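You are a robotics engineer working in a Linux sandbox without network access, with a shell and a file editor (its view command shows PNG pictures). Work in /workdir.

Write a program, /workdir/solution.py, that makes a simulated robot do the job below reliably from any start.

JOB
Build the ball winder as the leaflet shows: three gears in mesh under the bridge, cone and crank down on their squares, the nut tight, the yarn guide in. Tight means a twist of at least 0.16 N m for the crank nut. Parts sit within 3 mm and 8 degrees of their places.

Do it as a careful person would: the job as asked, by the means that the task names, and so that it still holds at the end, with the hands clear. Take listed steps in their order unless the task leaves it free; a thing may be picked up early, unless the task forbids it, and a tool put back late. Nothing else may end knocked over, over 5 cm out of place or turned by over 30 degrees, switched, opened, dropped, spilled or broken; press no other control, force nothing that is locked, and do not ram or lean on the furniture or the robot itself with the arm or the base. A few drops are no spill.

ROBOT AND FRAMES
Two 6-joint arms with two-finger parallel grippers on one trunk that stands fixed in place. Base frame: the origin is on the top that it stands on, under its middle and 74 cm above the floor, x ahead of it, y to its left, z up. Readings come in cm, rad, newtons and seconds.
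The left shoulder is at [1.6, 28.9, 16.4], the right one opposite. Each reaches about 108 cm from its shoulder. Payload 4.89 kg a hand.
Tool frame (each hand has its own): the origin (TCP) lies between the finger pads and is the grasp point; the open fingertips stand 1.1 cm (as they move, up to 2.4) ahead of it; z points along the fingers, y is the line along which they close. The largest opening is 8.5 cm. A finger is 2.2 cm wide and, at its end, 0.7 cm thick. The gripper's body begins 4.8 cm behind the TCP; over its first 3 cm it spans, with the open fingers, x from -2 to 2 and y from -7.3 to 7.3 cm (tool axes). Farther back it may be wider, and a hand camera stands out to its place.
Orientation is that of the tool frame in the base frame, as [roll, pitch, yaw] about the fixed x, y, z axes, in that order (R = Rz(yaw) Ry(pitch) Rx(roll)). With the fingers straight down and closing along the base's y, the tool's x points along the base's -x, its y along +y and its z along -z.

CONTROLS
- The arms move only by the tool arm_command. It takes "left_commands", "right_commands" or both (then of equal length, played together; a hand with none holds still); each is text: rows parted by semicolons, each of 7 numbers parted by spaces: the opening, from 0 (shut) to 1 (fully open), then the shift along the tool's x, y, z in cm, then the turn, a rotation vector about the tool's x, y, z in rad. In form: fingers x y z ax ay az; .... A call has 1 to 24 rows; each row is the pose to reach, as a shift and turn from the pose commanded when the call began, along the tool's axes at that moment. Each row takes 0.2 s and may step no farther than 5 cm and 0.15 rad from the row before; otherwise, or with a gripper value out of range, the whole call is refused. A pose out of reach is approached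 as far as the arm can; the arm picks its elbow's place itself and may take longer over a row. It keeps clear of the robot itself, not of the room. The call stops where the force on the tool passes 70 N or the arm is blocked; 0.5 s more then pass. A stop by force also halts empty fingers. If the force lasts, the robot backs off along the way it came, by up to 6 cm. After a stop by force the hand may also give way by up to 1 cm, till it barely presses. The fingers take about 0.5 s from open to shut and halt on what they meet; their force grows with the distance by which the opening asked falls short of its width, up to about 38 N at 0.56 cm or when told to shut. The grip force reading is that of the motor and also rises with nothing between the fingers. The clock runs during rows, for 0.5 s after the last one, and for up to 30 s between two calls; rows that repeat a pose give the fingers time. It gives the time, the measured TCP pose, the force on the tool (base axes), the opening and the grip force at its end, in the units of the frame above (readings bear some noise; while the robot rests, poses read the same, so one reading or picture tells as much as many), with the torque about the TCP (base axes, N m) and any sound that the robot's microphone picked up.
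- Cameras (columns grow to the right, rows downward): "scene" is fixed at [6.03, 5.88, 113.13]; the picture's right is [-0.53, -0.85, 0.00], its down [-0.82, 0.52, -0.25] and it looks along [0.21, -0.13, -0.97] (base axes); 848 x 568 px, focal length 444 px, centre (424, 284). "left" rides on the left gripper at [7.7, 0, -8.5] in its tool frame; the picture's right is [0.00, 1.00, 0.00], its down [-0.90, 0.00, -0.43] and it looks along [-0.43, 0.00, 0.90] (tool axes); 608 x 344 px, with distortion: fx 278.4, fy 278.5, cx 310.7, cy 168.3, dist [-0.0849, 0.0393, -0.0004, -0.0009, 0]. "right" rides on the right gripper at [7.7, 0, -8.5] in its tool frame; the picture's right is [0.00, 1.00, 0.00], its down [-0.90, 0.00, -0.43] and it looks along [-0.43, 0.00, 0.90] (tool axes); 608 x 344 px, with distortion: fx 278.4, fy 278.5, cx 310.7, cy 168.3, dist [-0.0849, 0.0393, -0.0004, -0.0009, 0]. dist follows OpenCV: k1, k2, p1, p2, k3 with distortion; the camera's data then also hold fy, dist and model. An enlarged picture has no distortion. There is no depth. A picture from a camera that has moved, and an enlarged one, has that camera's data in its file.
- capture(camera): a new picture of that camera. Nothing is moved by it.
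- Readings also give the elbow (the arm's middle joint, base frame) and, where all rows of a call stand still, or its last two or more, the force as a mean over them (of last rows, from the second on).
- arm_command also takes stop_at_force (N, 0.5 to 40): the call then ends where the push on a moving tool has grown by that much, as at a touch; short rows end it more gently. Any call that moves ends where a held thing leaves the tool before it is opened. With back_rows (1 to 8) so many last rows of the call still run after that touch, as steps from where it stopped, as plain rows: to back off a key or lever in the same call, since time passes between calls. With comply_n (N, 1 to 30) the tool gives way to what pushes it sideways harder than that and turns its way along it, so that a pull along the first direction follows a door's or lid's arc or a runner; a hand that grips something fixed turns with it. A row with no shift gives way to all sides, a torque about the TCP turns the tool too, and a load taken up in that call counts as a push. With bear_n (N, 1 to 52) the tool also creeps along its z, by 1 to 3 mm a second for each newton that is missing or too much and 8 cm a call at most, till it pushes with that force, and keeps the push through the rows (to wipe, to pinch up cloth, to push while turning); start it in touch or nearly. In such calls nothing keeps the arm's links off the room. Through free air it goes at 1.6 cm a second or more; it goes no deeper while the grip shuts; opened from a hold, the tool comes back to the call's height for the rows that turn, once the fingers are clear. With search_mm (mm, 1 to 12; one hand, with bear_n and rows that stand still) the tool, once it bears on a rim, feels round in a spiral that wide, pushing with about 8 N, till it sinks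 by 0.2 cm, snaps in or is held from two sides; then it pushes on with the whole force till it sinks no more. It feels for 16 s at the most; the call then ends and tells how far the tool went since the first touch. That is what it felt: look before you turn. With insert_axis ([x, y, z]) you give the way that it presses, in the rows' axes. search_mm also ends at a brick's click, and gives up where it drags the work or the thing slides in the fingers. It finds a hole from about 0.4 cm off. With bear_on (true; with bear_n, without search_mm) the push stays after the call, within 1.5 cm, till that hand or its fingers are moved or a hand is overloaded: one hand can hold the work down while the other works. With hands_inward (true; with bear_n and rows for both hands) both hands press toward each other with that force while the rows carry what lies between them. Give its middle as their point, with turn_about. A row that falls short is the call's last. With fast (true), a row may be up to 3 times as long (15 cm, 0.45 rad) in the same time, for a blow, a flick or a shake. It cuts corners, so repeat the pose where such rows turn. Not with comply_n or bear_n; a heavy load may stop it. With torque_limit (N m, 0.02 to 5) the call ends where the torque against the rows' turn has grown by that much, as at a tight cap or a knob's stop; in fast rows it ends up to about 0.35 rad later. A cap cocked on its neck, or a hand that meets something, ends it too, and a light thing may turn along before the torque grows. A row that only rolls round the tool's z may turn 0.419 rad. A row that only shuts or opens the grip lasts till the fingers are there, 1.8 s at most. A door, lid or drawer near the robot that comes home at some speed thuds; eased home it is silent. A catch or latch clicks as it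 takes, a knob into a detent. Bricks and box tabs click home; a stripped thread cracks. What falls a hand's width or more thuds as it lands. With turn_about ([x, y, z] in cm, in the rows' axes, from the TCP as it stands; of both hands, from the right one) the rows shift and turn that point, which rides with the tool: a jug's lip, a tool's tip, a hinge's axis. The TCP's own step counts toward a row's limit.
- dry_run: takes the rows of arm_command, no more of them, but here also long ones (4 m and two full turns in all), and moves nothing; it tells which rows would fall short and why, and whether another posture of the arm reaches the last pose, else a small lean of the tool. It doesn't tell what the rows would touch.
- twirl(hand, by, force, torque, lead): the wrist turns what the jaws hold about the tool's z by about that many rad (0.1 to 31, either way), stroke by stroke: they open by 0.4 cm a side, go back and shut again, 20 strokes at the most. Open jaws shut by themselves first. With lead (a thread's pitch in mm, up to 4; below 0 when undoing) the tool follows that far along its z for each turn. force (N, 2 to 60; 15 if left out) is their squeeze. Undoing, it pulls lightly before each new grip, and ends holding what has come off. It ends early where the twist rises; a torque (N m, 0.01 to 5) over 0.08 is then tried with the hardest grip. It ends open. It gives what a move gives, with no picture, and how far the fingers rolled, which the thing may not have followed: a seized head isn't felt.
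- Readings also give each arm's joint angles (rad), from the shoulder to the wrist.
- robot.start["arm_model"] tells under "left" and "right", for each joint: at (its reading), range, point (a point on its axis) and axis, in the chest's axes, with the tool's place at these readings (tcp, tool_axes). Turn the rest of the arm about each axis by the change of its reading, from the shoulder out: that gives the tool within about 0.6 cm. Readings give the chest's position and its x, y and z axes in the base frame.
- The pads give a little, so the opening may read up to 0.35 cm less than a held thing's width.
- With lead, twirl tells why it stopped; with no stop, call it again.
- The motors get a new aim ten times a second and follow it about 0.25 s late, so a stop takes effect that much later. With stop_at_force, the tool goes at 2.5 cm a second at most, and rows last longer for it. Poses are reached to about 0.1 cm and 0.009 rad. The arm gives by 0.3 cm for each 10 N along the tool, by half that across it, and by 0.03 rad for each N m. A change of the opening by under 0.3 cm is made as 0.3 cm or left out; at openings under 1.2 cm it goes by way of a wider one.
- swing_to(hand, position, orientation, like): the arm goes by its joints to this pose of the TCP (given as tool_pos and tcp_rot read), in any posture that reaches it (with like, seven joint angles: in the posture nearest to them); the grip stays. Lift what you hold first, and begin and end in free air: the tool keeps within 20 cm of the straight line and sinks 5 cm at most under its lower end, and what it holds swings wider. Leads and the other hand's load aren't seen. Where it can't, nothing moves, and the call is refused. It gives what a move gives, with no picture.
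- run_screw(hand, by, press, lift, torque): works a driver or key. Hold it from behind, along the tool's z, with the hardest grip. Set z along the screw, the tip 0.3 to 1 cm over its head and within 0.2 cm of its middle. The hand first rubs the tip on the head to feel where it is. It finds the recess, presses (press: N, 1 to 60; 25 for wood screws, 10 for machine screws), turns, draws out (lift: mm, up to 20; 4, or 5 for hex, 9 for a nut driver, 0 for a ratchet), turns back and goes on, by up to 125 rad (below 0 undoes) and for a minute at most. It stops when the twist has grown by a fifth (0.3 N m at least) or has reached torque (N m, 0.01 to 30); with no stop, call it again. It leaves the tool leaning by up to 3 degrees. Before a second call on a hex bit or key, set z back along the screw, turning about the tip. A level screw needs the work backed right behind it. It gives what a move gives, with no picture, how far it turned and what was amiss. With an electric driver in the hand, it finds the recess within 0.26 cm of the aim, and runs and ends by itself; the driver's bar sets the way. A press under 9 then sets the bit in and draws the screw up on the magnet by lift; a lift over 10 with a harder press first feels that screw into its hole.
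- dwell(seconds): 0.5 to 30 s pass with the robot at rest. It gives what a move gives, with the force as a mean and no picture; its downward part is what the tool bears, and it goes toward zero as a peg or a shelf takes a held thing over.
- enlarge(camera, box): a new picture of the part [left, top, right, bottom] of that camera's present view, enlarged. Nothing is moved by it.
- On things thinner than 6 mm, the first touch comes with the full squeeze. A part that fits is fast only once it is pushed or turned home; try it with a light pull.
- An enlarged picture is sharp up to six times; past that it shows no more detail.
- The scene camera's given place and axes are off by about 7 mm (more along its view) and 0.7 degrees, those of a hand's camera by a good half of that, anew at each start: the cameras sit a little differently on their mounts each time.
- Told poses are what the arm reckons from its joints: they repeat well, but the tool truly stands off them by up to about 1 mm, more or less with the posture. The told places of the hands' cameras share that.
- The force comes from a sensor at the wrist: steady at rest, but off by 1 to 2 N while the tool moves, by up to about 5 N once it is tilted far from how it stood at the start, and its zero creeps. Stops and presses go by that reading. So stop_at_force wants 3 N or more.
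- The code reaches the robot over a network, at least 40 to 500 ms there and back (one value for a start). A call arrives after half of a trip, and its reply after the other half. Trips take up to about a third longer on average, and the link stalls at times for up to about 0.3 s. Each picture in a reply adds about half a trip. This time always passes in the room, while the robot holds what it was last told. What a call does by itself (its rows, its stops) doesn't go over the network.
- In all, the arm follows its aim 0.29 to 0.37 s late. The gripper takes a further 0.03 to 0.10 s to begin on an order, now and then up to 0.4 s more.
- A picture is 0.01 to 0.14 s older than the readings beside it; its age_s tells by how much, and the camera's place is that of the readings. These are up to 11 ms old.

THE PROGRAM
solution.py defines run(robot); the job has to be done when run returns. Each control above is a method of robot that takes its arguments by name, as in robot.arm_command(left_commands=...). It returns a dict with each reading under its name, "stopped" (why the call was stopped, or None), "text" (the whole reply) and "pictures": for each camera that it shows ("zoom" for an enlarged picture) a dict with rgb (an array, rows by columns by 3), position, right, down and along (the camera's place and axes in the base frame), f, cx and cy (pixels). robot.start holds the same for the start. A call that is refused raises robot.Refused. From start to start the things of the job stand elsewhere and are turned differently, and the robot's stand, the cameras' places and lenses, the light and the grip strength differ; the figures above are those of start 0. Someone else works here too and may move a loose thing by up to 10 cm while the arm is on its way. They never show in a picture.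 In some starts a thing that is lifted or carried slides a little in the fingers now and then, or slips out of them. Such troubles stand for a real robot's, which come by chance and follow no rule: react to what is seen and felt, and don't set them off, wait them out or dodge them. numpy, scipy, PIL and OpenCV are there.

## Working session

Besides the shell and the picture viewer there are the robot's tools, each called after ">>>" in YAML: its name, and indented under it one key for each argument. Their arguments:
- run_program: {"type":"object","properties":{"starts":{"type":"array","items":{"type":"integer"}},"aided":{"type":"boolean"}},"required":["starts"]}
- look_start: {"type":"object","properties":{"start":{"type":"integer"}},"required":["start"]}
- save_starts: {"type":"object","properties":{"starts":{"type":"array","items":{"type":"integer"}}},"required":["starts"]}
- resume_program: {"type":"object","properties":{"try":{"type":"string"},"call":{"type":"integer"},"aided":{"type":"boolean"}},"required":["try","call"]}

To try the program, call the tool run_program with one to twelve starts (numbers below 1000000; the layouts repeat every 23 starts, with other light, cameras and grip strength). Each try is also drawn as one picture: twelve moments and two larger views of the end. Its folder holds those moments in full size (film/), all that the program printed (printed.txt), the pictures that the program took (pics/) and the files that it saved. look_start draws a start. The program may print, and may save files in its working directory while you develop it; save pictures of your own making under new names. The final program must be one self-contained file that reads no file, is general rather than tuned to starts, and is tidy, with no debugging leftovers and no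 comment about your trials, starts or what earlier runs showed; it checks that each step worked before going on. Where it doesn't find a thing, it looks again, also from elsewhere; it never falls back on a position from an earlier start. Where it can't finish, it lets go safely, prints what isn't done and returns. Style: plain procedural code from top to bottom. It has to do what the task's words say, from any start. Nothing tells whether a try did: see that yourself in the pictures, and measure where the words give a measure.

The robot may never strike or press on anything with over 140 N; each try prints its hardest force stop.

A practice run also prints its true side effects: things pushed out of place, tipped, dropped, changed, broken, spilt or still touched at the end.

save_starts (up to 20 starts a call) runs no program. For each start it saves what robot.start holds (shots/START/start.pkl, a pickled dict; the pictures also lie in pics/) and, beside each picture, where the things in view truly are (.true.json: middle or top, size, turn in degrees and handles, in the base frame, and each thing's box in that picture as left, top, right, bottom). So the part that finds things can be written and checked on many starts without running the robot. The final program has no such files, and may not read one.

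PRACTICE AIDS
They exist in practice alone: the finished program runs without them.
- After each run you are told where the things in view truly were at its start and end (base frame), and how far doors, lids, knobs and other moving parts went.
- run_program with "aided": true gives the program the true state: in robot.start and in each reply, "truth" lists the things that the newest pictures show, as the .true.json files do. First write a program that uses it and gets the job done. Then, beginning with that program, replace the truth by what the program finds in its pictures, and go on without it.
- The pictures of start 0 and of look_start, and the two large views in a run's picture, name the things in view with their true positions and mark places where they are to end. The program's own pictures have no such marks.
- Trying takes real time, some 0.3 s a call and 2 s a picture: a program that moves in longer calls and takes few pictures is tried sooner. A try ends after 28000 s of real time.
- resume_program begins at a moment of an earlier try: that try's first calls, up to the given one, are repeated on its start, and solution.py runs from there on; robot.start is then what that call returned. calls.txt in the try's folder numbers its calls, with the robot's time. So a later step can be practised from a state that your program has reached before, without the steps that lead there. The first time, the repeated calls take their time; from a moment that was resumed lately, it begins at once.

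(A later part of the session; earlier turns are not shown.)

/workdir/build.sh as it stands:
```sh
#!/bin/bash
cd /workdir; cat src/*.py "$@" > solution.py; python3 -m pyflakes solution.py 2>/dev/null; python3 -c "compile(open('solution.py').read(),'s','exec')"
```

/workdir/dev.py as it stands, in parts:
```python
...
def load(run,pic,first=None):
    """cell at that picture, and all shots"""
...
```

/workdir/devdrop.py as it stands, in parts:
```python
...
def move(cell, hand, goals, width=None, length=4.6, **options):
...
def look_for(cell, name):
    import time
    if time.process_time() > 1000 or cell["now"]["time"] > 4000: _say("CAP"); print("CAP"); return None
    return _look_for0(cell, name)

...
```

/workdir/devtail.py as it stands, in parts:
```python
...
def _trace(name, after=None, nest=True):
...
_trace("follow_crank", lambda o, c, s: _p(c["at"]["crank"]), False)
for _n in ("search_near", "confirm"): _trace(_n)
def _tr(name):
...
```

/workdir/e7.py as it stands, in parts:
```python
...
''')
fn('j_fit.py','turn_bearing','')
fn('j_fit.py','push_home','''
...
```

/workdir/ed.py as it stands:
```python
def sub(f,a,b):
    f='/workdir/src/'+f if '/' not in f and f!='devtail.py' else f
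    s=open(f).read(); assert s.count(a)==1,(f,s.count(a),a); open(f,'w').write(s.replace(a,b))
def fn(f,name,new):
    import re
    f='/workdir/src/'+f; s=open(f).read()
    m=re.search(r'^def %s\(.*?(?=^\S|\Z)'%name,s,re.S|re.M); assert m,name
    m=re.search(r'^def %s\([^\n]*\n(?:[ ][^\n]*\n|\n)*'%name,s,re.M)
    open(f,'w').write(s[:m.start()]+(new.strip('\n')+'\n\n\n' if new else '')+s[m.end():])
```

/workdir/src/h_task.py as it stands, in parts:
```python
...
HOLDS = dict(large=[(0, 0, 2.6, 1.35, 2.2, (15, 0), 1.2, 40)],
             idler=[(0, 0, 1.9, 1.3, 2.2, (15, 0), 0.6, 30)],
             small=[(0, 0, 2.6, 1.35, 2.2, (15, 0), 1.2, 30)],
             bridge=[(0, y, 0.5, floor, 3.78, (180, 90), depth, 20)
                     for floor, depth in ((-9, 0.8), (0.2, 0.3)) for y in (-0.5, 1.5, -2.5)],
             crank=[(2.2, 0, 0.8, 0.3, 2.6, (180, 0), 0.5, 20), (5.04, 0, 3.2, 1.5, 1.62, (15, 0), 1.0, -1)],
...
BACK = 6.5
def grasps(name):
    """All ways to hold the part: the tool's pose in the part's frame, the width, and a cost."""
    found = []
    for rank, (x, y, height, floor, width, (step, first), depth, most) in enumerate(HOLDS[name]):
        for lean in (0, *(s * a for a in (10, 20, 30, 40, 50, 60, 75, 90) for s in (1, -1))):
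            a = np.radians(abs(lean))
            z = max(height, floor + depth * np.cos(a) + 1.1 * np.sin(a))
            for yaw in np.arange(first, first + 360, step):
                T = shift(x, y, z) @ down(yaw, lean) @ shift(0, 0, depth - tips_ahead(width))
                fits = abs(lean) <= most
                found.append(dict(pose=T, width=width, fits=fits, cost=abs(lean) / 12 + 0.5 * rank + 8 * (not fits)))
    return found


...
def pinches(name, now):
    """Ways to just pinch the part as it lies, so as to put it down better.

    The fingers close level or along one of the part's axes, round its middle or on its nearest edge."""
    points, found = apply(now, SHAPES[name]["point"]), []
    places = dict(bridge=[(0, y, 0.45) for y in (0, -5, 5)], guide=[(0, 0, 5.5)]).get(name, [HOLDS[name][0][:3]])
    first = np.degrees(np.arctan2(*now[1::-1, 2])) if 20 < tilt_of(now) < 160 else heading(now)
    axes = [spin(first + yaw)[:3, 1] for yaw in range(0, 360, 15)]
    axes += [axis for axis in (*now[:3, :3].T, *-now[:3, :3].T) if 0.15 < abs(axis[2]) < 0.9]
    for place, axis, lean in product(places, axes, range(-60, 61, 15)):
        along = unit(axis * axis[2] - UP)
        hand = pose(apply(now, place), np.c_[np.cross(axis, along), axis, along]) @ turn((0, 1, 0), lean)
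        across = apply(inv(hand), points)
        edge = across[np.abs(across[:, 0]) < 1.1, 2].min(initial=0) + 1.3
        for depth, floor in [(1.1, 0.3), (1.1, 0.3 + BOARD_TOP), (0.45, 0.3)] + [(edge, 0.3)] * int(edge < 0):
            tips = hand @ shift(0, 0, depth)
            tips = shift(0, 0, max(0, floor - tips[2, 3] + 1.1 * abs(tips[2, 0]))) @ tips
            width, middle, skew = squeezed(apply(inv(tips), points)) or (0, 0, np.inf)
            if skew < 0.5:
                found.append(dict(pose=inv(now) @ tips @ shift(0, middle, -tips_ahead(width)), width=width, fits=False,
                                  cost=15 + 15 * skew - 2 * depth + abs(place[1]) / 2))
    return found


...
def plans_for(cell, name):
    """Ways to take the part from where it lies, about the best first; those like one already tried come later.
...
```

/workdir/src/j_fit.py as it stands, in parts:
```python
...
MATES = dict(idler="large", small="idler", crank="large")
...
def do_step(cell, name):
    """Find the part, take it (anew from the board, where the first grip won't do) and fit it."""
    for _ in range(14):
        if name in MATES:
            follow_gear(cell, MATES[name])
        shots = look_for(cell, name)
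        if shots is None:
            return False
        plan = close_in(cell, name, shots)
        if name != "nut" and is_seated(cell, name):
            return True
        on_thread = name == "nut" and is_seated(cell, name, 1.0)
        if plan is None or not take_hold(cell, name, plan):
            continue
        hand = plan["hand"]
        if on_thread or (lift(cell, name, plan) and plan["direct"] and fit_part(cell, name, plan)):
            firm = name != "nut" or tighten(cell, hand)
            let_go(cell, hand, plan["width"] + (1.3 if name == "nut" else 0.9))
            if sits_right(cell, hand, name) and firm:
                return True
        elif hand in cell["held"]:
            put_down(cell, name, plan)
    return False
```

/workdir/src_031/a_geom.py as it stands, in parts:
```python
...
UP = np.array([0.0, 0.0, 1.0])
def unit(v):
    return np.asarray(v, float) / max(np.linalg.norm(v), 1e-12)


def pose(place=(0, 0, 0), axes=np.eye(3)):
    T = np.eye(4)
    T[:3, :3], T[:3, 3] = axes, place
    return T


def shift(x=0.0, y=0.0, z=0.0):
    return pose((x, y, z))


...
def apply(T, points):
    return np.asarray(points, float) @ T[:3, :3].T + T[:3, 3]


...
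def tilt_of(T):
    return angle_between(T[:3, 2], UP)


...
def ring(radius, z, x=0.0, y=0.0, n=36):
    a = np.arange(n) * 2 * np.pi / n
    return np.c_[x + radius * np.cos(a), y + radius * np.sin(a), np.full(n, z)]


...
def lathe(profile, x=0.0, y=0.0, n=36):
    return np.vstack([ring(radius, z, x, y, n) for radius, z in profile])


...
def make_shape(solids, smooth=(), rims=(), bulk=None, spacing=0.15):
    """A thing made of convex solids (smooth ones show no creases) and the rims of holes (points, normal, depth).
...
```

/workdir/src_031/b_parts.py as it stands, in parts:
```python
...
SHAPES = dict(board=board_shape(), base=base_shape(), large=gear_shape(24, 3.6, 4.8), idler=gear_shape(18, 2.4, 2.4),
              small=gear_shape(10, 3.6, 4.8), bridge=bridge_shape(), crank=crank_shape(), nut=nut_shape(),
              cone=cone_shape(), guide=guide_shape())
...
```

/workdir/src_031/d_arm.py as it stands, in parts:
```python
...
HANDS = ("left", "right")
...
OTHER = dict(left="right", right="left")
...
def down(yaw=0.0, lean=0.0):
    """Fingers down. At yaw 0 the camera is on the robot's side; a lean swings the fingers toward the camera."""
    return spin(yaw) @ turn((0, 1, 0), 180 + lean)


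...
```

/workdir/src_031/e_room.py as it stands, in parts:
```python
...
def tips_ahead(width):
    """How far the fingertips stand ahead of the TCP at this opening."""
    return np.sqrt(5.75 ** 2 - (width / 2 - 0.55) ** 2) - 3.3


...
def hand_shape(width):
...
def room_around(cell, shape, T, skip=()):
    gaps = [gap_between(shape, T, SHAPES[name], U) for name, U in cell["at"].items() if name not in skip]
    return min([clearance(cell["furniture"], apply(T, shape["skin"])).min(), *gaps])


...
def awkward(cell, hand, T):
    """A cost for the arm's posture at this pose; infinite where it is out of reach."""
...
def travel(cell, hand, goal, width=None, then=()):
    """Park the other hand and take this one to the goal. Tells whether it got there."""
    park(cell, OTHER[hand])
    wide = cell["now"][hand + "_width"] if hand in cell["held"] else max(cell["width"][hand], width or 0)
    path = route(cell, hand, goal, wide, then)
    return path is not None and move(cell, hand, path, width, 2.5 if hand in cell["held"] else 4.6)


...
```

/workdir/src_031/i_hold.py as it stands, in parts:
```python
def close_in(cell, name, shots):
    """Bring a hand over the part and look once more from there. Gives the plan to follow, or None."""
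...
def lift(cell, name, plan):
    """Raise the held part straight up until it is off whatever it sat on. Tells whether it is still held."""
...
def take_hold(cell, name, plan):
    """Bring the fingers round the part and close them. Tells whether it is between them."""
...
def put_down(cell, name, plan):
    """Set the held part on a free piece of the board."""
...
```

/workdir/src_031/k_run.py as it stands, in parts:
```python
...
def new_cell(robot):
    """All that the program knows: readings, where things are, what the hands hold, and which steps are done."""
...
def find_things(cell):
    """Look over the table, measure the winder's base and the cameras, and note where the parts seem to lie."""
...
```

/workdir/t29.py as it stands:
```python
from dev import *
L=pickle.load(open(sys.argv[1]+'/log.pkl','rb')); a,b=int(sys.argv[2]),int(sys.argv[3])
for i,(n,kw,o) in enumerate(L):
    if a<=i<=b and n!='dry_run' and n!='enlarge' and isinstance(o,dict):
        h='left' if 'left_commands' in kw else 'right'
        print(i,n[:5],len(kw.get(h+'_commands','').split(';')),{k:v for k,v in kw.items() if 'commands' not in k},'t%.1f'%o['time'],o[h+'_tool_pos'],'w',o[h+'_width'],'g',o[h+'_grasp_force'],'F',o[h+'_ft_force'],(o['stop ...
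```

```bash
cd /workdir && python3 - <<'E'
from ed import *
sub('h_task.py','''            a = np.radians(abs(lean))
            z = max(height, floor + depth * np.cos(a) + 1.1 * np.sin(a))
            for yaw in np.arange(first, first + 360, step):
                T = shift(x, y, z) @ down(yaw, lean) @ shift(0, 0, depth - tips_ahead(width))
                fits = abs(lean) <= most
                found''','''            a, fits = np.radians(abs(lean)), abs(lean) <= most
            z = max(height, floor + depth * np.cos(a) + 1.1 * np.sin(a))
            for yaw in np.arange(first, first + 360, step) if fits or depth else ():
                T = shift(x, y, z) @ down(yaw, lean) @ shift(0, 0, depth - tips_ahead(width))
                found''')
sub('h_task.py','''guide=[(0, 0, 5.5)]).get(name, [HOLDS[name][0][:3]])''','''guide=[(0, 0, z) for z in (5.5, 7.5, 3)])
    places = places.get(name, [HOLDS[name][0][:3]])''')
sub('h_task.py','''cost=15 + 15 * skew - 2 * depth + abs(place[1]) / 2))''','''cost=15 + 15 * skew - 2 * depth + 2.5 * (place != places[0])))''')
open('src/i_hold.py','a').write('''def drags(cell, name):
    """Ways to draw the part toward free ground with the shut fingers set on it: hand, tool pose and shift."""
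    shape, T, fist = SHAPES[name], shift(0, 0, 0.3) @ cell["at"][name], hand_shape(0.0)
    skin, middle, room = apply(T, shape["skin"]), apply(T, shape["middle"]), room_around(cell, shape, T, [name])
    top = skin[np.argmax(skin[:, 2] - 0.7 * np.linalg.norm((skin - middle)[:, :2], axis=1))]
    near = make_shape([lathe([(shape["size"] / 2 + 3, 1.3), (shape["size"] / 2 + 3, 4)], n=16)], spacing=0.5)
    ways = [way for way in ring(5.0, 0, n=24) if room > -0.3
            and all(room_around(cell, shape, pose(part * way) @ T, [name]) > room - 0.35 for part in (0.2, 0.5, 1))]
    ways.sort(key=lambda way: -crowded(cell, name, middle + way))
    tools = [(hand, pose(top) @ down(yaw, lean) @ shift(0, 0, -tips_ahead(0.0)))
             for hand, yaw, lean in product(HANDS, range(0, 360, 30), (0, 20, -20, 40, -40))]
    tools = sorted(((awkward(cell, *tool), *tool) for tool in tools), key=lambda tool: tool[0])
    for way, (cost, hand, tool) in product(ways, tools):
        if (cost < np.inf and all(room_around(cell, fist, pose(part * way) @ tool, [name]) > 0.3 for part in (0, 0.5, 1))
                and awkward(cell, hand, pose(way) @ tool) < np.inf):
            yield hand, tool, way


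''')
E
grep -n "confirm\|> do_step\|close_in" runs/032_start98/notes.txt | sed -n 1,400p | grep -A3 -B1 "crank\|guide" | cut -c1-150 | sed -n 1,60p;  grep -n "do_step\|close_in  -> None" runs/032_start97/notes.txt | cut -c1-150
```

```text
198:  < close_in  -> plan[right direct=True cost=4.2 w=4.7/7.8 G=(-0.00 1.50 1.99 h90.0 t0.0)]  
219:> do_step  crank #242 t=459
221:    > confirm  crank (13.80 -18.91 0.90 h140.0 t0.0) #242 t=459
224:    < confirm  -> [pic48 pic49]  (10s)
226:  > close_in  crank [pic48 pic49] #250 t=474
229:  < close_in  -> plan[right direct=True cost=4.1 w=4.4/6.6 G=(2.20 0.00 2.70 h0.0 t0.0)]  
244:      > confirm  crank (5.43 1.23 3.49 h126.5 t44.5) #272 t=521
247:      < confirm  -> [pic52 pic53]  (11s)
250:  > close_in  crank [pic52 pic53] #280 t=566
251:  < close_in  -> None  (3s)
254:    > confirm  crank (4.85 0.84 1.36 h121.3 t90.6) #280 t=566
257:    < confirm  -> [pic54 pic55]  (10s)
259:  > close_in  crank [pic54 pic55] #288 t=591
260:  < close_in  -> None  (4s)
263:    > confirm  crank (4.90 0.89 1.42 h121.5 t90.6) #288 t=591
266:    < confirm  -> [pic56 pic57]  (12s)
268:  > close_in  crank [pic56 pic57] #296 t=615
269:  < close_in  -> None  (4s)
272:    > confirm  crank (4.86 0.89 1.44 h120.8 t90.2) #296 t=615
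275:    < confirm  -> [pic58 pic59]  (12s)
277:  > close_in  crank [pic58 pic59] #304 t=642
278:  < close_in  -> None  (4s)
281:    > confirm  crank (4.86 0.85 1.39 h121.1 t90.5) #304 t=642
284:    < confirm  -> [pic60 pic61]  (11s)
286:  > close_in  crank [pic60 pic61] #312 t=667
287:  < close_in  -> None  (4s)
290:    > confirm  crank (4.85 0.86 1.38 h121.2 t90.6) #312 t=667
293:    < confirm  -> [pic62 pic63]  (12s)
295:  > close_in  crank [pic62 pic63] #320 t=694
296:  < close_in  -> None  (4s)
299:    > confirm  crank (4.88 0.87 1.41 h121.6 t90.7) #320 t=694
302:    < confirm  -> [pic64 pic65]  (12s)
304:  > close_in  crank [pic64 pic65] #328 t=719
305:  < close_in  -> None  (4s)
308:    > confirm  crank (4.87 0.88 1.51 h120.9 t90.3) #328 t=719
311:    < confirm  -> [pic66 pic67]  (11s)
313:  > close_in  crank [pic66 pic67] #336 t=745
314:  < close_in  -> None  (3s)
317:    > confirm  crank (4.86 0.85 1.39 h121.3 t90.7) #336 t=745
320:    < confirm  -> [pic68 pic69]  (11s)
322:  > close_in  crank [pic68 pic69] #344 t=769
323:  < close_in  -> None  (4s)
326:    > confirm  crank (4.86 0.86 1.41 h121.3 t90.5) #344 t=769
329:    < confirm  -> [pic70 pic71]  (13s)
331:  > close_in  crank [pic70 pic71] #352 t=795
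332:  < close_in  -> None  (4s)
335:    > confirm  crank (4.86 0.86 1.38 h121.4 t90.6) #352 t=795
338:    < confirm  -> [pic72 pic73]  (11s)
340:  > close_in  crank [pic72 pic73] #360 t=822
341:  < close_in  -> None  (4s)
344:    > confirm  crank (4.87 0.87 1.44 h121.3 t90.5) #360 t=822
347:    < confirm  -> [pic74 pic75]  (12s)
349:  > close_in  crank [pic74 pic75] #368 t=848
350:  < close_in  -> None  (4s)
353:    > confirm  crank (4.87 0.87 1.44 h121.4 t90.5) #368 t=848
356:    < confirm  -> [pic76 pic77]  (11s)
358:  > close_in  crank [pic76 pic77] #376 t=874
359:  < close_in  -> None  (4s)
362:> do_step  nut #376 t=874
364:    > confirm  nut (18.70 -40.25 0.32 h11.2 t0.0) #376 t=874
13:> do_step  large #48 t=68
42:< do_step  -> True  (5s)
43:> do_step  idler #74 t=130
71:< do_step  -> True  (3s)
72:> do_step  small #100 t=178
818:< do_step  -> True  (89s)
819:> do_step  bridge #880 t=2105
848:< do_step  -> True  
849:> do_step  crank #906 t=2151
1199:< do_step  -> True  (508s)
1200:> do_step  nut #1328 t=3236
1388:  < close_in  -> None  (33s)
1410:  < close_in  -> None  (5s)
1480:< do_step  -> True  (342s)
1481:> do_step  cone #1798 t=4252
1795:< do_step  -> True  (47s)
1796:> do_step  guide #2138 t=4908
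1828:  < close_in  -> None  (15s)
1852:  < close_in  -> None  (18s)
1882:  < close_in  -> None  (7s)
1908:  < close_in  -> None  (4s)
1979:  < close_in  -> None  (16s)
2031:  < close_in  -> None  (3s)
2114:  < close_in  -> None  (3s)
2146:  < close_in  -> None  (19s)
2175:  < close_in  -> None  (4s)
2205:  < close_in  -> None  (4s)
2234:  < close_in  -> None  (17s)
2263:  < close_in  -> None  (6s)
2265:< do_step  -> True  (2382s)
```

```bash
cd /workdir && python3 - <<'E'
from ed import *
fn('i_hold.py','drags','''
def drags(cell, name):
    """Ways to draw the part toward free ground with the shut fingers set on it: the hand, its pose and its shift."""
    shape, T, fist = SHAPES[name], shift(0, 0, 0.3) @ cell["at"][name], hand_shape(0.0)
    skin, middle, room = apply(T, shape["skin"]), apply(T, shape["middle"]), room_around(cell, shape, T, [name])
    top = skin[np.argmax(skin[:, 2] - 0.7 * np.linalg.norm((skin - middle)[:, :2], axis=1))]
    ways = [way for way in ring(5.0, 0, n=24) if room > -0.3
            and all(room_around(cell, shape, pose(part * way) @ T, [name]) > room - 0.35 for part in (0.2, 0.5, 1))]
    sides = dict(cell, furniture=cell["furniture"][1:])
    ways.sort(key=lambda way: np.linalg.norm(middle + way - (38, 0, 0)) / 10
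              - room_around(sides, shape, pose(way) @ T, [name, "board"]))
    tools = [(hand, pose(top) @ down(yaw, lean) @ shift(0, 0, -tips_ahead(0.0)))
             for hand, yaw, lean in product(HANDS, range(0, 360, 30), (0, 20, -20, 40, -40))]
    tools = sorted(((awkward(cell, *tool), *tool) for tool in tools), key=lambda tool: tool[0])
    tools = [tool[1:] for tool in tools if tool[0] < np.inf and room_around(cell, fist, tool[2], [name]) > 0.3]
    for way, (hand, tool) in product(ways, tools):
        path = [pose(part * way) @ tool for part in (0.5, 1)] + [tool @ shift(0, 0, -3)]
        if all(room_around(cell, fist, U, [name]) > 0.3 and awkward(cell, hand, U) < np.inf for U in path):
            yield hand, tool, way


def drag(cell, name):
    """Draw the part out of a corner where the fingers get no hold on it."""
    for hand, tool, way in islice(drags(cell, name), 8):
        if travel(cell, hand, tool @ shift(0, 0, -3), 0.0, [tool, pose(way) @ tool]):
            move(cell, hand, [tool], length=0.5, stop_at_force=6)
            move(cell, hand, [shift(0, 0, -1.5) @ tool], length=0.2, stop_at_force=4)
            move(cell, hand, [shift(*way[:2], -0.15) @ cell["aim"][hand]], length=0.4, stop_at_force=15)
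            move(cell, hand, [shift(0, 0, 2) @ cell["aim"][hand], shift(0, 0, 5) @ cell["aim"][hand]], length=1.0)
            cell["at"][name] = pose(0.6 * way) @ cell["at"][name]
            return
''')
sub('j_fit.py','''    for _ in range(14):
        if name in MATES:''','''    misses = 0
    for _ in range(14):
        if name in MATES:''')
sub('j_fit.py','''        if plan is None or not take_hold(cell, name, plan):
            continue
        hand = plan["hand"]
''','''        if plan is None or not take_hold(cell, name, plan):
            misses += 1
            if misses % 3 == 0:
                drag(cell, name)
            continue
        hand, misses = plan["hand"], 0
''')
sub('devtail.py','for _n in ("search_near", "confirm"): _trace(_n)','for _n in ("search_near", "confirm", "drag"): _trace(_n)')
E
sed -n '1385,1388p;1822,1828p' runs/032_start97/notes.txt | cut -c1-200
cat > t44.py <<'E'
from dev import *
for run,pic,name in (('runs/032_start98',60,'crank'),('runs/032_start98',126,'guide')):
    cell,shots,L,PP=load(run,pic)
    k=next(k for k in range(pic,len(PP)) if name in PP[k]['at']) if any(name in P['at'] for P in PP[pic:]) else None
    cell['at']=dict(cell['at']); 
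    cell['at'][name]=PP[k]['at'][name]
    print(name,cell['at'][name][:3,3],tilt_of(cell['at'][name]))
    t=time.time(); p=next(plans_for(cell,name),None); print('plan',p and (p['hand'],p['direct'],p['cost'],p['pose'][:3,3]),time.time()-t)
    t=time.time()
    for hand,tool,way in islice(drags(cell,name),3): print(hand,tool[:3,3],tilt_of(tool),way,time.time()-t)
    print(time.time()-t)
E
python3 t44.py
```

```text
    < search_near  -> [pic276]  (18s)
  < look_for  -> [pic276]  (96s)
  > close_in  nut [pic276] #1596 t=3796
  < close_in  -> None  (33s)
      < confirm  -> [pic378]  (9s)
    < search_near  -> [pic378]  (47s)
  < look_for  -> [pic378]  (47s)
  > close_in  guide [pic378] #2165 t=4981
    refined guide [pic379] 0.24 (25.02 -12.18 11.75 h71.2 t14.9) by [0.04 0.1  0.76] [-0.74 -1.   -3.77]
    = locate  guide [pic379] (24.99 -12.31 11.00 h75.1 t14.7) -> [0.30 (25.25 -11.66 10.69 h76.4 t21.2)]  (8s)
  < close_in  -> None  (15s)
crank [4.842 0.848 1.381] 90.54013804353568
plan None 4.68542218208313
0.2670619487762451
guide [ 27.479 -15.246   1.462] 88.47771567991452
plan None 10.219447135925293
right [ 29.011 -10.088   4.85 ] 180.0 [3.536 3.536 0.   ] 0.45250821113586426
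right [ 29.011 -10.088   4.85 ] 180.0 [3.536 3.536 0.   ] 0.4631361961364746
left [ 29.011 -10.088   4.85 ] 180.0 [3.536 3.536 0.   ] 0.48169469833374023
0.48200249671936035
```

```bash
cd /workdir && python3 mkresume.py runs/032_start98 126; ls runs/032_start98 | head -20
```

```text
resume runs/032_start98 call 664 held {} done ['large', 'idler', 'small', 'bridge', 'crank', 'nut', 'cone']
calls.txt
film
film.png
log.pkl
notes.txt
pics
printed.txt
shots.pkl
solution.py
```

>>> resume_program:
  try: "032_start98"
  call: 664
  aided: true

```text
start 98: the program ran to its end; ended at 2070 s after 139 calls; force stops 0; side effects: none; picture: runs/033_start98/film.png
truly, at the start (base frame, cm): large gear middle [17.5, 24.8, 3.3], turned -15.0 degrees; idler gear middle [31.8, 26.4, 2.1], turned 46.0 degrees; small gear middle [40.1, 19.5, 3.3], turned -78.0 degrees; gear bridge middle [34.2, 2.1, 2.2], turned -90.0 degrees; winding cone middle [34.2, -19.9, 4.9], turned 60.0 degrees; winder crank middle [11.7, -17.2, 2.7], turned 145.0 degrees; yarn guide middle [28.7, -29.0, 6.5], turned -90.0 degrees; ball winder leaflet middle [58.5, 2.0, 13.3], turned -90.0 degrees
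truly, at the end (base frame, cm): large gear middle [22.6, 8.2, 4.7], turned 0.0 degrees; idler gear middle [22.5, 1.8, 3.5], turned -20.0 degrees; small gear middle [22.5, -2.4, 4.7], turned -127.0 degrees; gear bridge middle [22.6, 3.9, 5.4], turned -90.0 degrees; winding cone middle [22.5, -2.4, 9.9], turned 52.0 degrees; winder crank middle [8.0, 0.0, 1.3], turned -58.0 degrees; yarn guide middle [22.5, -9.2, 7.7], turned 0.0 degrees; crank nut middle [22.6, 8.2, 8.1], turned -57.0 degrees
The winder is built.
cpu 191 s, pictures 28
```

```bash
cd /workdir; cut -c1-230 runs/033_start98/notes.txt | head -90
```

```text
> do_step  guide #664 t=0
  > look_for  guide #664 t=0
    = sightings  guide [pic0 pic1 pic2 pic3] -> [[0.22 (29.10 -10.45 1.30 h90.0 t0.0)] [0.18 (31.05 -27.60 1.30 h90.0 t0.0)] [0.17 (28.85 -2.50 1.30 h90.0 t0.0)] [0.14 (28.80 -5.55 1.30 h90.0 t0.0)]]  (6s)
    > confirm  guide (29.10 -10.45 1.30 h90.0 t0.0) #684 t=1711
      = locate  guide [pic4] (29.10 -10.45 1.30 h90.0 t0.0) -> [0.68 (27.48 -15.35 1.47 h-12.2 t88.1)]  (10s)
      = locate  guide [pic4 pic5] (27.48 -15.35 1.47 h-12.2 t88.1) -> [0.59 (27.50 -15.23 1.59 h169.6 t90.6)]  (11s)
    < confirm  -> [pic4 pic5]  (22s)
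  < look_for  -> [pic4 pic5]  (28s)
  > close_in  guide [pic4 pic5] #692 t=1738
    refined guide [pic6] 0.71 (27.36 -14.91 0.92 h-14.9 t88.5) by [-0.09  0.31 -0.49] [ 1.02 -5.94 -0.6 ]
    refined guide [pic4 pic5 pic6] 0.59 (27.51 -15.23 1.49 h170.6 t90.5) by [ 0.1  -0.31  0.4 ] [-1.11  5.03  0.67]
  < close_in  -> None  (21s)
  = is_seated  guide -> False off [  4.78  -6.17  -1.02 -88.19   4.35 -12.02] 
  > look_for  guide #696 t=1766
    > confirm  guide (27.50 -15.42 1.51 h-14.9 t88.5) #696 t=1766
      = locate  guide [pic7] (27.50 -15.42 1.51 h-14.9 t88.5) -> [0.66 (27.51 -15.23 1.39 h-6.8 t84.8)]  (9s)
      = locate  guide [pic7 pic8] (27.51 -15.23 1.39 h-6.8 t84.8) -> [0.48 (27.47 -15.22 1.53 h171.6 t90.1)]  (11s)
    < confirm  -> [pic7 pic8]  (21s)
  < look_for  -> [pic7 pic8]  (21s)
  > close_in  guide [pic7 pic8] #704 t=1796
  < close_in  -> None  (10s)
  = is_seated  guide -> False off [  4.75  -5.97  -1.   -89.5    6.89  -8.63] 
  > look_for  guide #704 t=1796
    > confirm  guide (27.47 -15.22 1.53 h171.6 t90.1) #704 t=1796
      = locate  guide [pic9] (27.47 -15.22 1.53 h171.6 t90.1) -> [0.58 (27.58 -15.26 1.61 h4.7 t89.3)]  (7s)
      = locate  guide [pic9 pic10] (27.58 -15.26 1.61 h4.7 t89.3) -> [0.45 (27.45 -15.22 1.61 h172.6 t90.6)]  (8s)
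    < confirm  -> [pic9 pic10]  (16s)
  < look_for  -> [pic9 pic10]  (16s)
  > close_in  guide [pic9 pic10] #712 t=1833
    refined guide [pic11] 0.71 (27.35 -14.88 0.91 h-14.9 t88.5) by [-0.07  0.33 -0.51] [ 1.65 -2.8  -0.27]
    refined guide [pic9 pic10 pic11] 0.47 (27.52 -15.21 1.51 h172.7 t90.5) by [ 0.12 -0.31  0.42] [-1.56  2.99  0.62]
  < close_in  -> plan[right direct=False cost=38.6 w=3.8/6.0 G=(0.88 -1.76 -0.20 h-96.0 t41.0)]  (10s)
  = is_seated  guide -> False off [  4.77  -6.16  -1.02 -88.15   4.32 -12.04] 
  > take_hold  guide plan[right direct=False cost=38.6 w=3.8/6.0 G=(0.88 -1.76 -0.20 h-96.0 t41.0)] #716 t=1857
    #718 t=1863 arm_command {'stop_at_force': 8} [28.14, -15.79, 3.33] F [-0.5, -3.1, 0.8] M [0.17, -0.11, -0.11] w 3.84 |  []
  < take_hold  -> True  
  > lift  guide plan[right direct=False cost=38.6 w=3.8/6.0 G=(0.88 -1.76 -0.20 h-96.0 t41.0)] #719 t=1865
    #720 t=1867 arm_command {} [28.17, -15.78, 5.4] F [-0.5, -3.2, 0.6] M [0.18, -0.1, -0.13] w 0.0 | row 3 (right hand): the held thing left the tool; the commanded pose is now []
    > lose  right #720 t=1867
    < lose  -> False  
  < lift  -> False  
  > look_for  guide #722 t=1870
    > search_near  guide (27.49 -15.41 1.52 h-14.9 t88.7) #722 t=1870
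      = locate  guide [pic12] (27.49 -15.41 1.52 h-14.9 t88.7) 13.00 -> [0.62 (27.76 -12.73 1.89 h149.3 t91.7)]  (38s)
      > confirm  guide (27.76 -12.73 1.89 h149.3 t91.7) #726 t=1875
        = locate  guide [pic13] (27.76 -12.73 1.89 h149.3 t91.7) -> [0.63 (27.64 -12.77 1.37 h-14.2 t85.2)]  (8s)
        = locate  guide [pic13 pic14] (27.64 -12.77 1.37 h-14.2 t85.2) -> [0.49 (27.55 -12.71 1.68 h167.6 t91.1)]  (9s)
      < confirm  -> [pic13 pic14]  (17s)
    < search_near  -> [pic13 pic14]  (55s)
  < look_for  -> [pic13 pic14]  (55s)
  > close_in  guide [pic13 pic14] #734 t=1922
    refined guide [pic15] 0.62 (27.66 -12.73 1.36 h-14.2 t88.7) by [ 0.11 -0.02 -0.1 ] [3.04 2.27 0.06]
    refined guide [pic13 pic14 pic15] 0.48 (27.66 -12.76 1.38 h-16.0 t89.9) by [-0.04 -0.02 -0.09] [-1.67 -1.83  0.37]
  < close_in  -> plan[right direct=False cost=33.0 w=2.9/6.0 G=(0.84 -1.93 8.83 h84.4 t42.2)]  (9s)
  = is_seated  guide -> False off [  5.01  -3.41  -1.06 -87.61  12.13 -11.46] 
  > take_hold  guide plan[right direct=False cost=33.0 w=2.9/6.0 G=(0.84 -1.93 8.83 h84.4 t42.2)] #738 t=1945
    #740 t=1950 arm_command {'stop_at_force': 8} [30.83, -4.36, 3.59] F [-0.8, 0.3, -1.4] M [-0.17, 0.03, 0.09] w 2.88 |  []
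  < take_hold  -> True  
  > lift  guide plan[right direct=False cost=33.0 w=2.9/6.0 G=(0.84 -1.93 8.83 h84.4 t42.2)] #741 t=1952
    #742 t=1956 arm_command {'comply_n': 2, 'stop_at_force': 25} [31.0, -4.52, 5.6] F [0.6, -0.9, -2.9] M [-0.23, -0.01, 0.23] w 1.6 |  []
  < lift  -> True  
  > put_down  guide plan[right direct=False cost=33.0 w=2.9/6.0 G=(0.84 -1.93 8.83 h84.4 t42.2)] #742 t=1956
    refined guide [pic16] 0.18 (27.97 -12.74 3.62 h-30.3 t88.6) by [0.06 0.06 0.13] [ -3.87 -15.56  -0.64]
    refined guide [pic16] 0.44 (27.42 -13.00 0.86 h-35.0 t80.4) by [-0.05 -0.12 -0.38] [ -5.39 -11.94  -4.13]
    refined guide [pic16] 0.41 (27.33 -13.11 0.68 h-40.6 t83.4) by [ 0.01 -0.05 -0.2 ] [ -7.07 -20.18  -3.71]
    refined guide [pic16] 0.40 (27.48 -12.98 1.11 h-33.8 t83.4) by [ 0.   -0.04 -0.2 ] [ -2.5  -16.51  -2.66]
    #747 t=1965 arm_command {'stop_at_force': 5} [38.85, -16.03, 6.46] F [-0.5, -0.1, -0.8] M [-0.14, -0.01, 0.06] w 1.43 |  []
  < put_down  -> None  
  > look_for  guide #749 t=1969
    > confirm  guide (36.37 -23.68 -0.06 h-43.6 t69.5) #749 t=1969
      = locate  guide [pic17] (36.37 -23.68 -0.06 h-43.6 t69.5) -> [0.59 (33.69 -22.83 1.44 h-31.1 t85.9)]  (3s)
      = locate  guide [pic17 pic18] (33.69 -22.83 1.44 h-31.1 t85.9) -> [0.47 (33.66 -22.85 1.61 h145.0 t90.7)]  (3s)
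    < confirm  -> [pic17 pic18]  (7s)
  < look_for  -> [pic17 pic18]  (7s)
  > close_in  guide [pic17 pic18] #757 t=1981
    refined guide [pic19] 0.61 (33.80 -22.75 0.90 h-36.5 t87.7) by [ 0.12  0.11 -0.44] [ 2.66 -1.51  0.32]
    refined guide [pic17 pic18 pic19] 0.47 (33.71 -22.85 1.49 h145.7 t90.4) by [-0.07 -0.11  0.35] [-2.72  0.86 -0.23]
  < close_in  -> plan[right direct=False cost=14.2 w=3.2/5.4 G=(0.03 -2.10 5.47 h91.1 t89.3)]  
  = is_seated  guide -> False off [ 10.87 -13.72  -1.09 -84.29  26.91 -29.17] 
  > take_hold  guide plan[right direct=False cost=14.2 w=3.2/5.4 G=(0.03 -2.10 5.47 h91.1 t89.3)] #761 t=1991
    #763 t=1996 arm_command {'stop_at_force': 8} [36.78, -18.54, 3.75] F [0.4, -0.4, -0.4] M [0.04, 0.06, 0.04] w 3.19 |  []
  < take_hold  -> True  
  > lift  guide plan[right direct=False cost=14.2 w=3.2/5.4 G=(0.03 -2.10 5.47 h91.1 t89.3)] #764 t=1998
  < lift  -> True  
  > put_down  guide plan[right direct=False cost=14.2 w=3.2/5.4 G=(0.03 -2.10 5.47 h91.1 t89.3)] #765 t=1999
    refined guide [pic20] 0.71 (33.75 -22.78 4.18 h-37.4 t88.5) by [ 0.13  0.16 -0.32] [-1.09 -0.37  0.06]
    #770 t=2008 arm_command {'stop_at_force': 5} [37.7, -18.91, 3.86] F [0.6, -0.1, 0.2] M [0.02, 0.07, 0.03] w 1.4 | row 12 (right hand): the force on the tool changed by as much as was asked; []
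  < put_down  -> None  
  > look_for  guide #772 t=2011
    > confirm  guide (37.72 -24.21 1.53 h-178.0 t91.1) #772 t=2011
```

```bash
cd /workdir && cat > body_drag.py <<'E'

def _true(cell, name, hand="left"):
    full = dict(bridge="gear bridge", cone="winding cone", crank="winder crank", nut="crank nut", guide="yarn guide").get(name, name + " gear")
    for cam in (hand, "scene", OTHER[hand]):
        for t in cell["robot"].capture(camera=cam).get("truth") or []:
            if t["name"] == full: return "%s tilt %s yaw %s" % (t["centre"], t["tilt"], t["yaw"])
def run(robot):
    cell = new_cell(robot)
    find_things(cell)
    for name in ("nut", "crank", "small", "cone", "guide"):
        shots = look_for(cell, name)
        if name == "guide":
            plan = close_in(cell, name, shots)
            take_hold(cell, name, plan); lift(cell, name, plan); put_down(cell, name, plan); look_for(cell, name)
        h = "left" if cell["at"][name][1, 3] > 0 else "right"
        a = _true(cell, name, h); w = next(drags(cell, name), (0, 0, None))[2]
        drag(cell, name)
        print(name, a, "->", _true(cell, name, h), w)
E
./build.sh body_drag.py devtail.py
```

```text
(no output)
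```

>>> run_program:
  starts: [3]
  aided: true

```text
start 3: the program ran to its end; ended at 117 s after 68 calls; force stops 0; side effects: none; picture: runs/034_start3/film.png
truly, at the start (base frame, cm): large gear middle [17.7, 26.8, 3.3], turned -124.0 degrees; idler gear middle [31.8, 31.6, 2.1], turned 6.0 degrees; small gear middle [42.6, 0.6, 3.3], turned 25.0 degrees; gear bridge middle [34.2, 2.0, 2.2], turned -90.0 degrees; winding cone middle [32.7, -19.3, 4.9], turned 70.0 degrees; winder crank middle [13.0, 11.4, 2.6], turned -89.0 degrees; yarn guide middle [28.7, -29.0, 6.5], turned -90.0 degrees; crank nut middle [21.3, -35.0, 1.9], turned 88.0 degrees; ball winder leaflet middle [58.2, 3.9, 13.3], turned -91.0 degrees; winder project board middle [30.7, 2.0, 1.4], turned -90.0 degrees; winder base middle [22.7, 2.0, 4.7], turned -90.0 degrees
truly, at the end (base frame, cm): large gear middle [17.7, 26.8, 3.3], turned -124.0 degrees; small gear middle [42.6, 0.6, 3.3], turned 25.0 degrees; gear bridge middle [34.2, 2.0, 2.2], turned -90.0 degrees; winding cone middle [32.7, -19.3, 4.9], turned 70.0 degrees; winder crank middle [13.0, 11.4, 2.6], turned -89.0 degrees; yarn guide middle [28.7, -29.0, 6.5], turned -90.0 degrees; crank nut middle [21.1, -34.8, 1.9], turned 88.0 degrees; winder base middle [22.7, 2.0, 4.7], turned -90.0 degrees; winder project board middle [30.7, 2.0, 1.4], turned -90.0 degrees; ball winder leaflet middle [58.2, 3.9, 13.3], turned -91.0 degrees
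nut [21.3, -35.0, 1.9] tilt 0 yaw 88.0 -> [21.1, -34.8, 1.9] tilt 0 yaw 88.0 [-2.5   4.33  0.  ]
                    ~~~~~~~~~~~~^^^^^^^^^^^^^^^^^^
  File "solution.py", line 1483, in nearest_seat
    return min((seat for _, seat in seats(cell, name)), key=lambda seat: abs(heading(inv(seat) @ T)))
                                    ~~~~~^^^^^^^^^^^^
  File "solution.py", line 1221, in seats
    ways = [turned["large"] + 90 * k for k in range(4)]
            ~~~~~~^^^^^^^^^
KeyError: 'large'

cpu 21 s, pictures 12
```

```bash
cd /workdir; grep -A8 "> drag" runs/034_start3/notes.txt | cut -c1-260; python3 t29.py runs/034_start3 52 64 | cut -c1-250
```

```text
> drag  nut #55 t=91
  #58 t=99 arm_command {'stop_at_force': 6} [22.09, -34.52, 5.46] F [1.0, 1.8, 1.0] M [-0.25, 0.13, 0.03] w 0.0 |  []
  #59 t=100 arm_command {'stop_at_force': 4} [22.1, -34.53, 5.38] F [0.6, 1.2, 1.8] M [-0.16, 0.05, 0.05] w 0.0 | row 3 (right hand): the force on the tool changed by as much as was asked;  []
  #60 t=104 arm_command {'stop_at_force': 15} [19.58, -30.19, 5.25] F [1.3, 1.4, 1.3] M [-0.14, 0.14, -0.03] w 0.0 |  []
< drag  -> None  
> look_for  crank #62 t=106
  > confirm  crank (13.85 13.90 0.90 h-90.0 t0.0) #62 t=106
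Traceback (most recent call last):
  File "solution.py", line 1826, in run
52 arm_c 11 {} t89.9 [25.85, -32.54, 10.78] w 8.52 g 0.1 F [0.4, 1.5, 1.2] 
53 dwell 1 {'seconds': 0.5} t91.4 [25.86, -32.53, 10.77] w 8.52 g 0.0 F [0.8, 1.5, 1.3] Traceback (most recent call last):
  File "/workdir/t29.py", line 6, in <module>
    print(i,n[:5],len(kw.get(h+'_commands','').split(';')),{k:v for k,v in kw.items() if 'commands' not in k},'t%.1f'%o['time'],o[h+'_tool_pos'],'w',o[h+'_width'],'g',o[h+'_grasp_force'],'F',o[h+'_ft_force'],(o['stopped'] or '')[:110])
                                                                                                                      ~^^^^^^^^
KeyError: 'time'
```

```bash
cd /workdir && python3 - <<'E'
from ed import *
sub('i_hold.py','''            move(cell, hand, [tool], length=0.5, stop_at_force=6)
            move(cell, hand, [shift(0, 0, -1.5) @ tool], length=0.2, stop_at_force=4)
            move(cell, hand, [shift(*way[:2], -0.15) @ cell["aim"][hand]], length=0.4, stop_at_force=15)
''','''            move(cell, hand, [tool], length=0.5, stop_at_force=6)
            move(cell, hand, [cell["aim"][hand]] * 5 + [pose(way) @ cell["aim"][hand]], length=0.35, bear_n=8)
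''')
E
sed -i 's/for name in ("nut", "crank", "small", "cone", "guide"):/for name in ("nut", "large", "guide"):/' body_drag.py
./build.sh body_drag.py devtail.py
```

```text
(no output)
```

>>> run_program:
  starts: [3]
  aided: true

```text
start 3: the program ran to its end; ended at 204 s after 110 calls; force stops 1, the hardest at 70 N; side effects: none; picture: runs/035_start3/film.png
truly, at the start (base frame, cm): large gear middle [17.7, 26.8, 3.3], turned -124.0 degrees; idler gear middle [31.8, 31.6, 2.1], turned 6.0 degrees; small gear middle [42.6, 0.6, 3.3], turned 25.0 degrees; gear bridge middle [34.2, 2.0, 2.2], turned -90.0 degrees; winding cone middle [32.7, -19.3, 4.9], turned 70.0 degrees; winder crank middle [13.0, 11.4, 2.6], turned -89.0 degrees; yarn guide middle [28.7, -29.0, 6.5], turned -90.0 degrees; crank nut middle [21.3, -35.0, 1.9], turned 88.0 degrees; ball winder leaflet middle [58.2, 3.9, 13.3], turned -91.0 degrees; winder project board middle [30.7, 2.0, 1.4], turned -90.0 degrees; winder base middle [22.7, 2.0, 4.7], turned -90.0 degrees
truly, at the end (base frame, cm): large gear middle [17.8, 26.4, 3.3], turned -124.0 degrees; idler gear middle [31.8, 31.6, 2.1], turned 6.0 degrees; small gear middle [42.6, 0.6, 3.3], turned 25.0 degrees; gear bridge middle [34.2, 2.1, 2.2], turned -90.0 degrees; winding cone middle [32.7, -19.3, 4.9], turned 70.0 degrees; winder crank middle [13.0, 11.4, 2.6], turned -89.0 degrees; yarn guide middle [40.3, -25.0, 1.7], turned -90.0 degrees; crank nut middle [20.3, -35.5, 1.9], turned 88.0 degrees; winder project board middle [30.7, 2.0, 1.4], turned -90.0 degrees; ball winder leaflet middle [58.2, 3.9, 13.3], turned -91.0 degrees; winder base middle [22.7, 2.0, 4.7], turned -90.0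 degrees
nut [21.3, -35.0, 1.9] tilt 0 yaw 88.0 -> [20.3, -35.5, 1.9] tilt 0 yaw 88.0 [-2.5   4.33  0.  ]
large [17.7, 26.8, 3.3] tilt 0 yaw -124.0 -> [17.8, 26.4, 3.3] tilt 0 yaw -124.0 [ 2.5  -4.33  0.  ]
guide [39.8, -26.8, 1.7] tilt 88 yaw -90.0 -> [40.3, -25.0, 1.7] tilt 88 yaw -90.0 [1.29 4.83 0.  ]
cpu 34 s, pictures 17
```

```bash
cd /workdir; grep -A4 "> drag" runs/035_start3/notes.txt | cut -c1-330
```

```text
> drag  nut #55 t=92
  #58 t=99 arm_command {'stop_at_force': 6} [22.02, -34.62, 5.43] F [1.4, 1.8, 1.4] M [-0.24, 0.16, 0.02] w 0.0 |  []
  #59 t=104 arm_command {'bear_n': 8} [19.2, -30.7, 3.87] F [1.3, 1.0, 1.7] M [-0.08, 0.13, -0.04] w 0.0 |  []
< drag  -> None  
> look_for  large #61 t=106
--
> drag  large #68 t=116
  #71 t=124 arm_command {'stop_at_force': 6} [19.18, 26.68, 8.46] F [-0.5, -0.6, 0.4] M [0.04, -0.07, -0.03] w 0.0 |  []
  #72 t=129 arm_command {'bear_n': 8} [20.6, 22.37, 5.53] F [-0.3, 0.5, 0.5] M [-0.12, -0.06, 0.01] w 0.0 |  []
< drag  -> None  
> look_for  guide #74 t=132
--
> drag  guide #104 t=186
  #107 t=197 arm_command {'stop_at_force': 6} [40.21, -26.52, 5.25] F [0.4, -0.2, 0.7] M [0.02, 0.06, 0.0] w 0.0 |  []
  #108 t=201 arm_command {'bear_n': 8} [40.87, -24.29, 4.88] F [0.2, 0.6, 0.9] M [-0.06, -0.01, 0.03] w 0.0 | row 14 (right hand): the force on the tool passed its limit at 70 N (the re ['stops so far: 1, the hardest at 70 N']
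< drag  -> None  
```

```bash
cd /workdir && python3 - <<'E'
from ed import *
fn('i_hold.py','drag','')
fn('i_hold.py','drags','''
def pushes_for(cell, name):
    """Ways to push the part toward free ground with the shut fingers, about the best first: hand, poses and shift."""
    shape, T, fist = SHAPES[name], shift(0, 0, 0.3) @ cell["at"][name], hand_shape(0.0)
    skin, middle, room = apply(T, shape["skin"]), apply(T, shape["middle"]), room_around(cell, shape, T, [name])
    sides, options = dict(cell, furniture=cell["furniture"][1:]), []
    for way in ring(1.0, 0, n=24) if room > -0.3 else ():
        if all(room_around(cell, shape, pose(far * way) @ T, [name]) > room - 0.4 for far in (1, 2.5, 5)):
            gain = room_around(sides, shape, pose(5 * way) @ T, [name, "board"]) + way @ unit((38, 0, 0) - middle) / 2
            behind = ((middle - skin) @ way)[np.abs((skin - middle) @ np.cross(UP, way)) < 1.6].max() + 2.0
            for yaw, lean in product(range(0, 360, 45), (0, 20, -20, 40, -40)):
                tips = (*(middle - behind * way)[:2], skin[:, 2].min() + 0.3 + abs(lean) / 55)
                options.append((abs(lean) / 15 - 2 * gain, pose(tips) @ down(yaw, lean) @ shift(0, 0, -2.4), way))
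    for _, tool, way in sorted(options, key=lambda option: option[0]):
        path = [tool @ shift(0, 0, -BACK), tool, pose(3 * way) @ tool, pose(6 * way) @ tool]
        if all(room_around(cell, fist, U, [name][:k > 1]) > 0.3 for k, U in enumerate(path)):
            costs = {hand: max(awkward(cell, hand, U) for U in path) for hand in HANDS}
            if min(costs.values()) < 9:
                yield min(HANDS, key=costs.get), path, way


def nudge(cell, name):
    """Push the part out of a corner where the fingers get no hold on it."""
    for hand, path, way in islice(pushes_for(cell, name), 8):
        if travel(cell, hand, path[0], 0.0, path[1:]):
            move(cell, hand, path[1:], length=0.5, stop_at_force=8)
            move(cell, hand, [pose(-0.5 * way) @ cell["aim"][hand] @ shift(0, 0, -back) for back in (0, BACK)], length=1.5)
            cell["at"][name] = pose(4 * way) @ cell["at"][name]
            return
''')
sub('j_fit.py','drag(cell, name)','nudge(cell, name)')
sub('devtail.py','"drag"','"nudge"')
E
sed -i 's/drags(/pushes_for(/; s/drag(cell/nudge(cell/' body_drag.py t44.py
sed -i 's/print(hand,tool\[:3,3\],tilt_of(tool)/print(hand,tool[1][:3,3],tilt_of(tool[1])/' t44.py
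sed -i "s/(('runs\/032_start98',60,'crank'),('runs\/032_start98',126,'guide'))/(('runs\/032_start98',60,'crank'),('runs\/032_start98',126,'guide'),('runs\/032_start97',277,'nut'))/" t44.py
python3 t44.py
```

```text
crank [4.842 0.848 1.381] 90.54013804353568
plan None 4.405344247817993
0.008062362670898438
guide [ 27.479 -15.246   1.462] 88.47771567991452
plan None 9.567485809326172
right [ 26.373 -16.125   4.144] 140.00000000000003 [0.5   0.866 0.   ] 1.413036823272705
right [ 25.921 -17.216   4.144] 140.0 [0.5   0.866 0.   ] 1.4573752880096436
left [ 26.373 -16.125   4.144] 140.0 [0.5   0.866 0.   ] 1.482290506362915
1.4827423095703125
nut [ 28.115 -28.863   4.291] 88.28024841305208
plan ('right', False, np.float64(18.207071565478962), array([-0.686, -0.284,  2.916])) 3.4293670654296875
0.0012552738189697266
```

```bash
cd /workdir && sed -i 's/for name in ("nut", "large", "guide"):/for name in ("nut", "guide"):/' body_drag.py; ./build.sh body_drag.py devtail.py
```

```text
(no output)
```

>>> run_program:
  starts: [3]
  aided: true

```text
start 3: the program ran to its end; ended at 187 s after 97 calls; force stops 0; side effects: none; picture: runs/036_start3/film.png
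truly, at the start (base frame, cm): large gear middle [17.7, 26.8, 3.3], turned -124.0 degrees; idler gear middle [31.8, 31.6, 2.1], turned 6.0 degrees; small gear middle [42.6, 0.6, 3.3], turned 25.0 degrees; gear bridge middle [34.2, 2.0, 2.2], turned -90.0 degrees; winding cone middle [32.7, -19.3, 4.9], turned 70.0 degrees; winder crank middle [13.0, 11.4, 2.6], turned -89.0 degrees; yarn guide middle [28.7, -29.0, 6.5], turned -90.0 degrees; crank nut middle [21.3, -35.0, 1.9], turned 88.0 degrees; ball winder leaflet middle [58.2, 3.9, 13.3], turned -91.0 degrees; winder project board middle [30.7, 2.0, 1.4], turned -90.0 degrees; winder base middle [22.7, 2.0, 4.7], turned -90.0 degrees
truly, at the end (base frame, cm): large gear middle [17.7, 26.8, 3.3], turned -124.0 degrees; small gear middle [42.6, 0.6, 3.3], turned 25.0 degrees; gear bridge middle [34.2, 2.1, 2.2], turned -90.0 degrees; winding cone middle [32.7, -19.3, 4.9], turned 70.0 degrees; winder crank middle [13.0, 11.4, 2.6], turned -89.0 degrees; yarn guide middle [40.4, -23.4, 1.7], turned 92.0 degrees; winder project board middle [30.7, 2.0, 1.4], turned -90.0 degrees; winder base middle [22.7, 2.0, 4.7], turned -90.0 degrees; ball winder leaflet middle [58.2, 3.9, 13.3], turned -91.0 degrees
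nut [21.3, -35.0, 1.9] tilt 0 yaw 88.0 -> [18.8, -30.8, 1.9] tilt 0 yaw 89.0 [-0.5   0.87  0.  ]
guide [39.6, -26.7, 1.7] tilt 88 yaw 90.0 -> [40.4, -23.4, 1.7] tilt 88 yaw 92.0 [0.26 0.97 0.  ]
cpu 35 s, pictures 16
```

```bash
cd /workdir; grep -A3 "> nudge" runs/036_start3/notes.txt | cut -c1-330
```

```text
> nudge  nut #55 t=92
  #59 t=113 arm_command {'stop_at_force': 8} [21.48, -33.79, 4.29] F [1.5, 0.3, 4.4] M [-0.14, 0.09, 0.07] w 0.0 |  []
  #60 t=115 arm_command {'stop_at_force': 8} [20.83, -32.66, 4.31] F [1.0, 0.7, 4.0] M [-0.21, 0.07, 0.1] w 0.0 |  []
< nudge  -> None  
--
> nudge  guide #91 t=169
  #94 t=183 arm_command {'stop_at_force': 8} [38.97, -28.51, 3.93] F [0.8, 0.2, 0.4] M [-0.04, 0.13, 0.0] w 0.0 |  []
  #95 t=184 arm_command {'stop_at_force': 8} [39.2, -27.81, 3.9] F [0.8, 0.0, 0.0] M [-0.03, 0.09, -0.01] w 0.0 |  []
< nudge  -> None  
```

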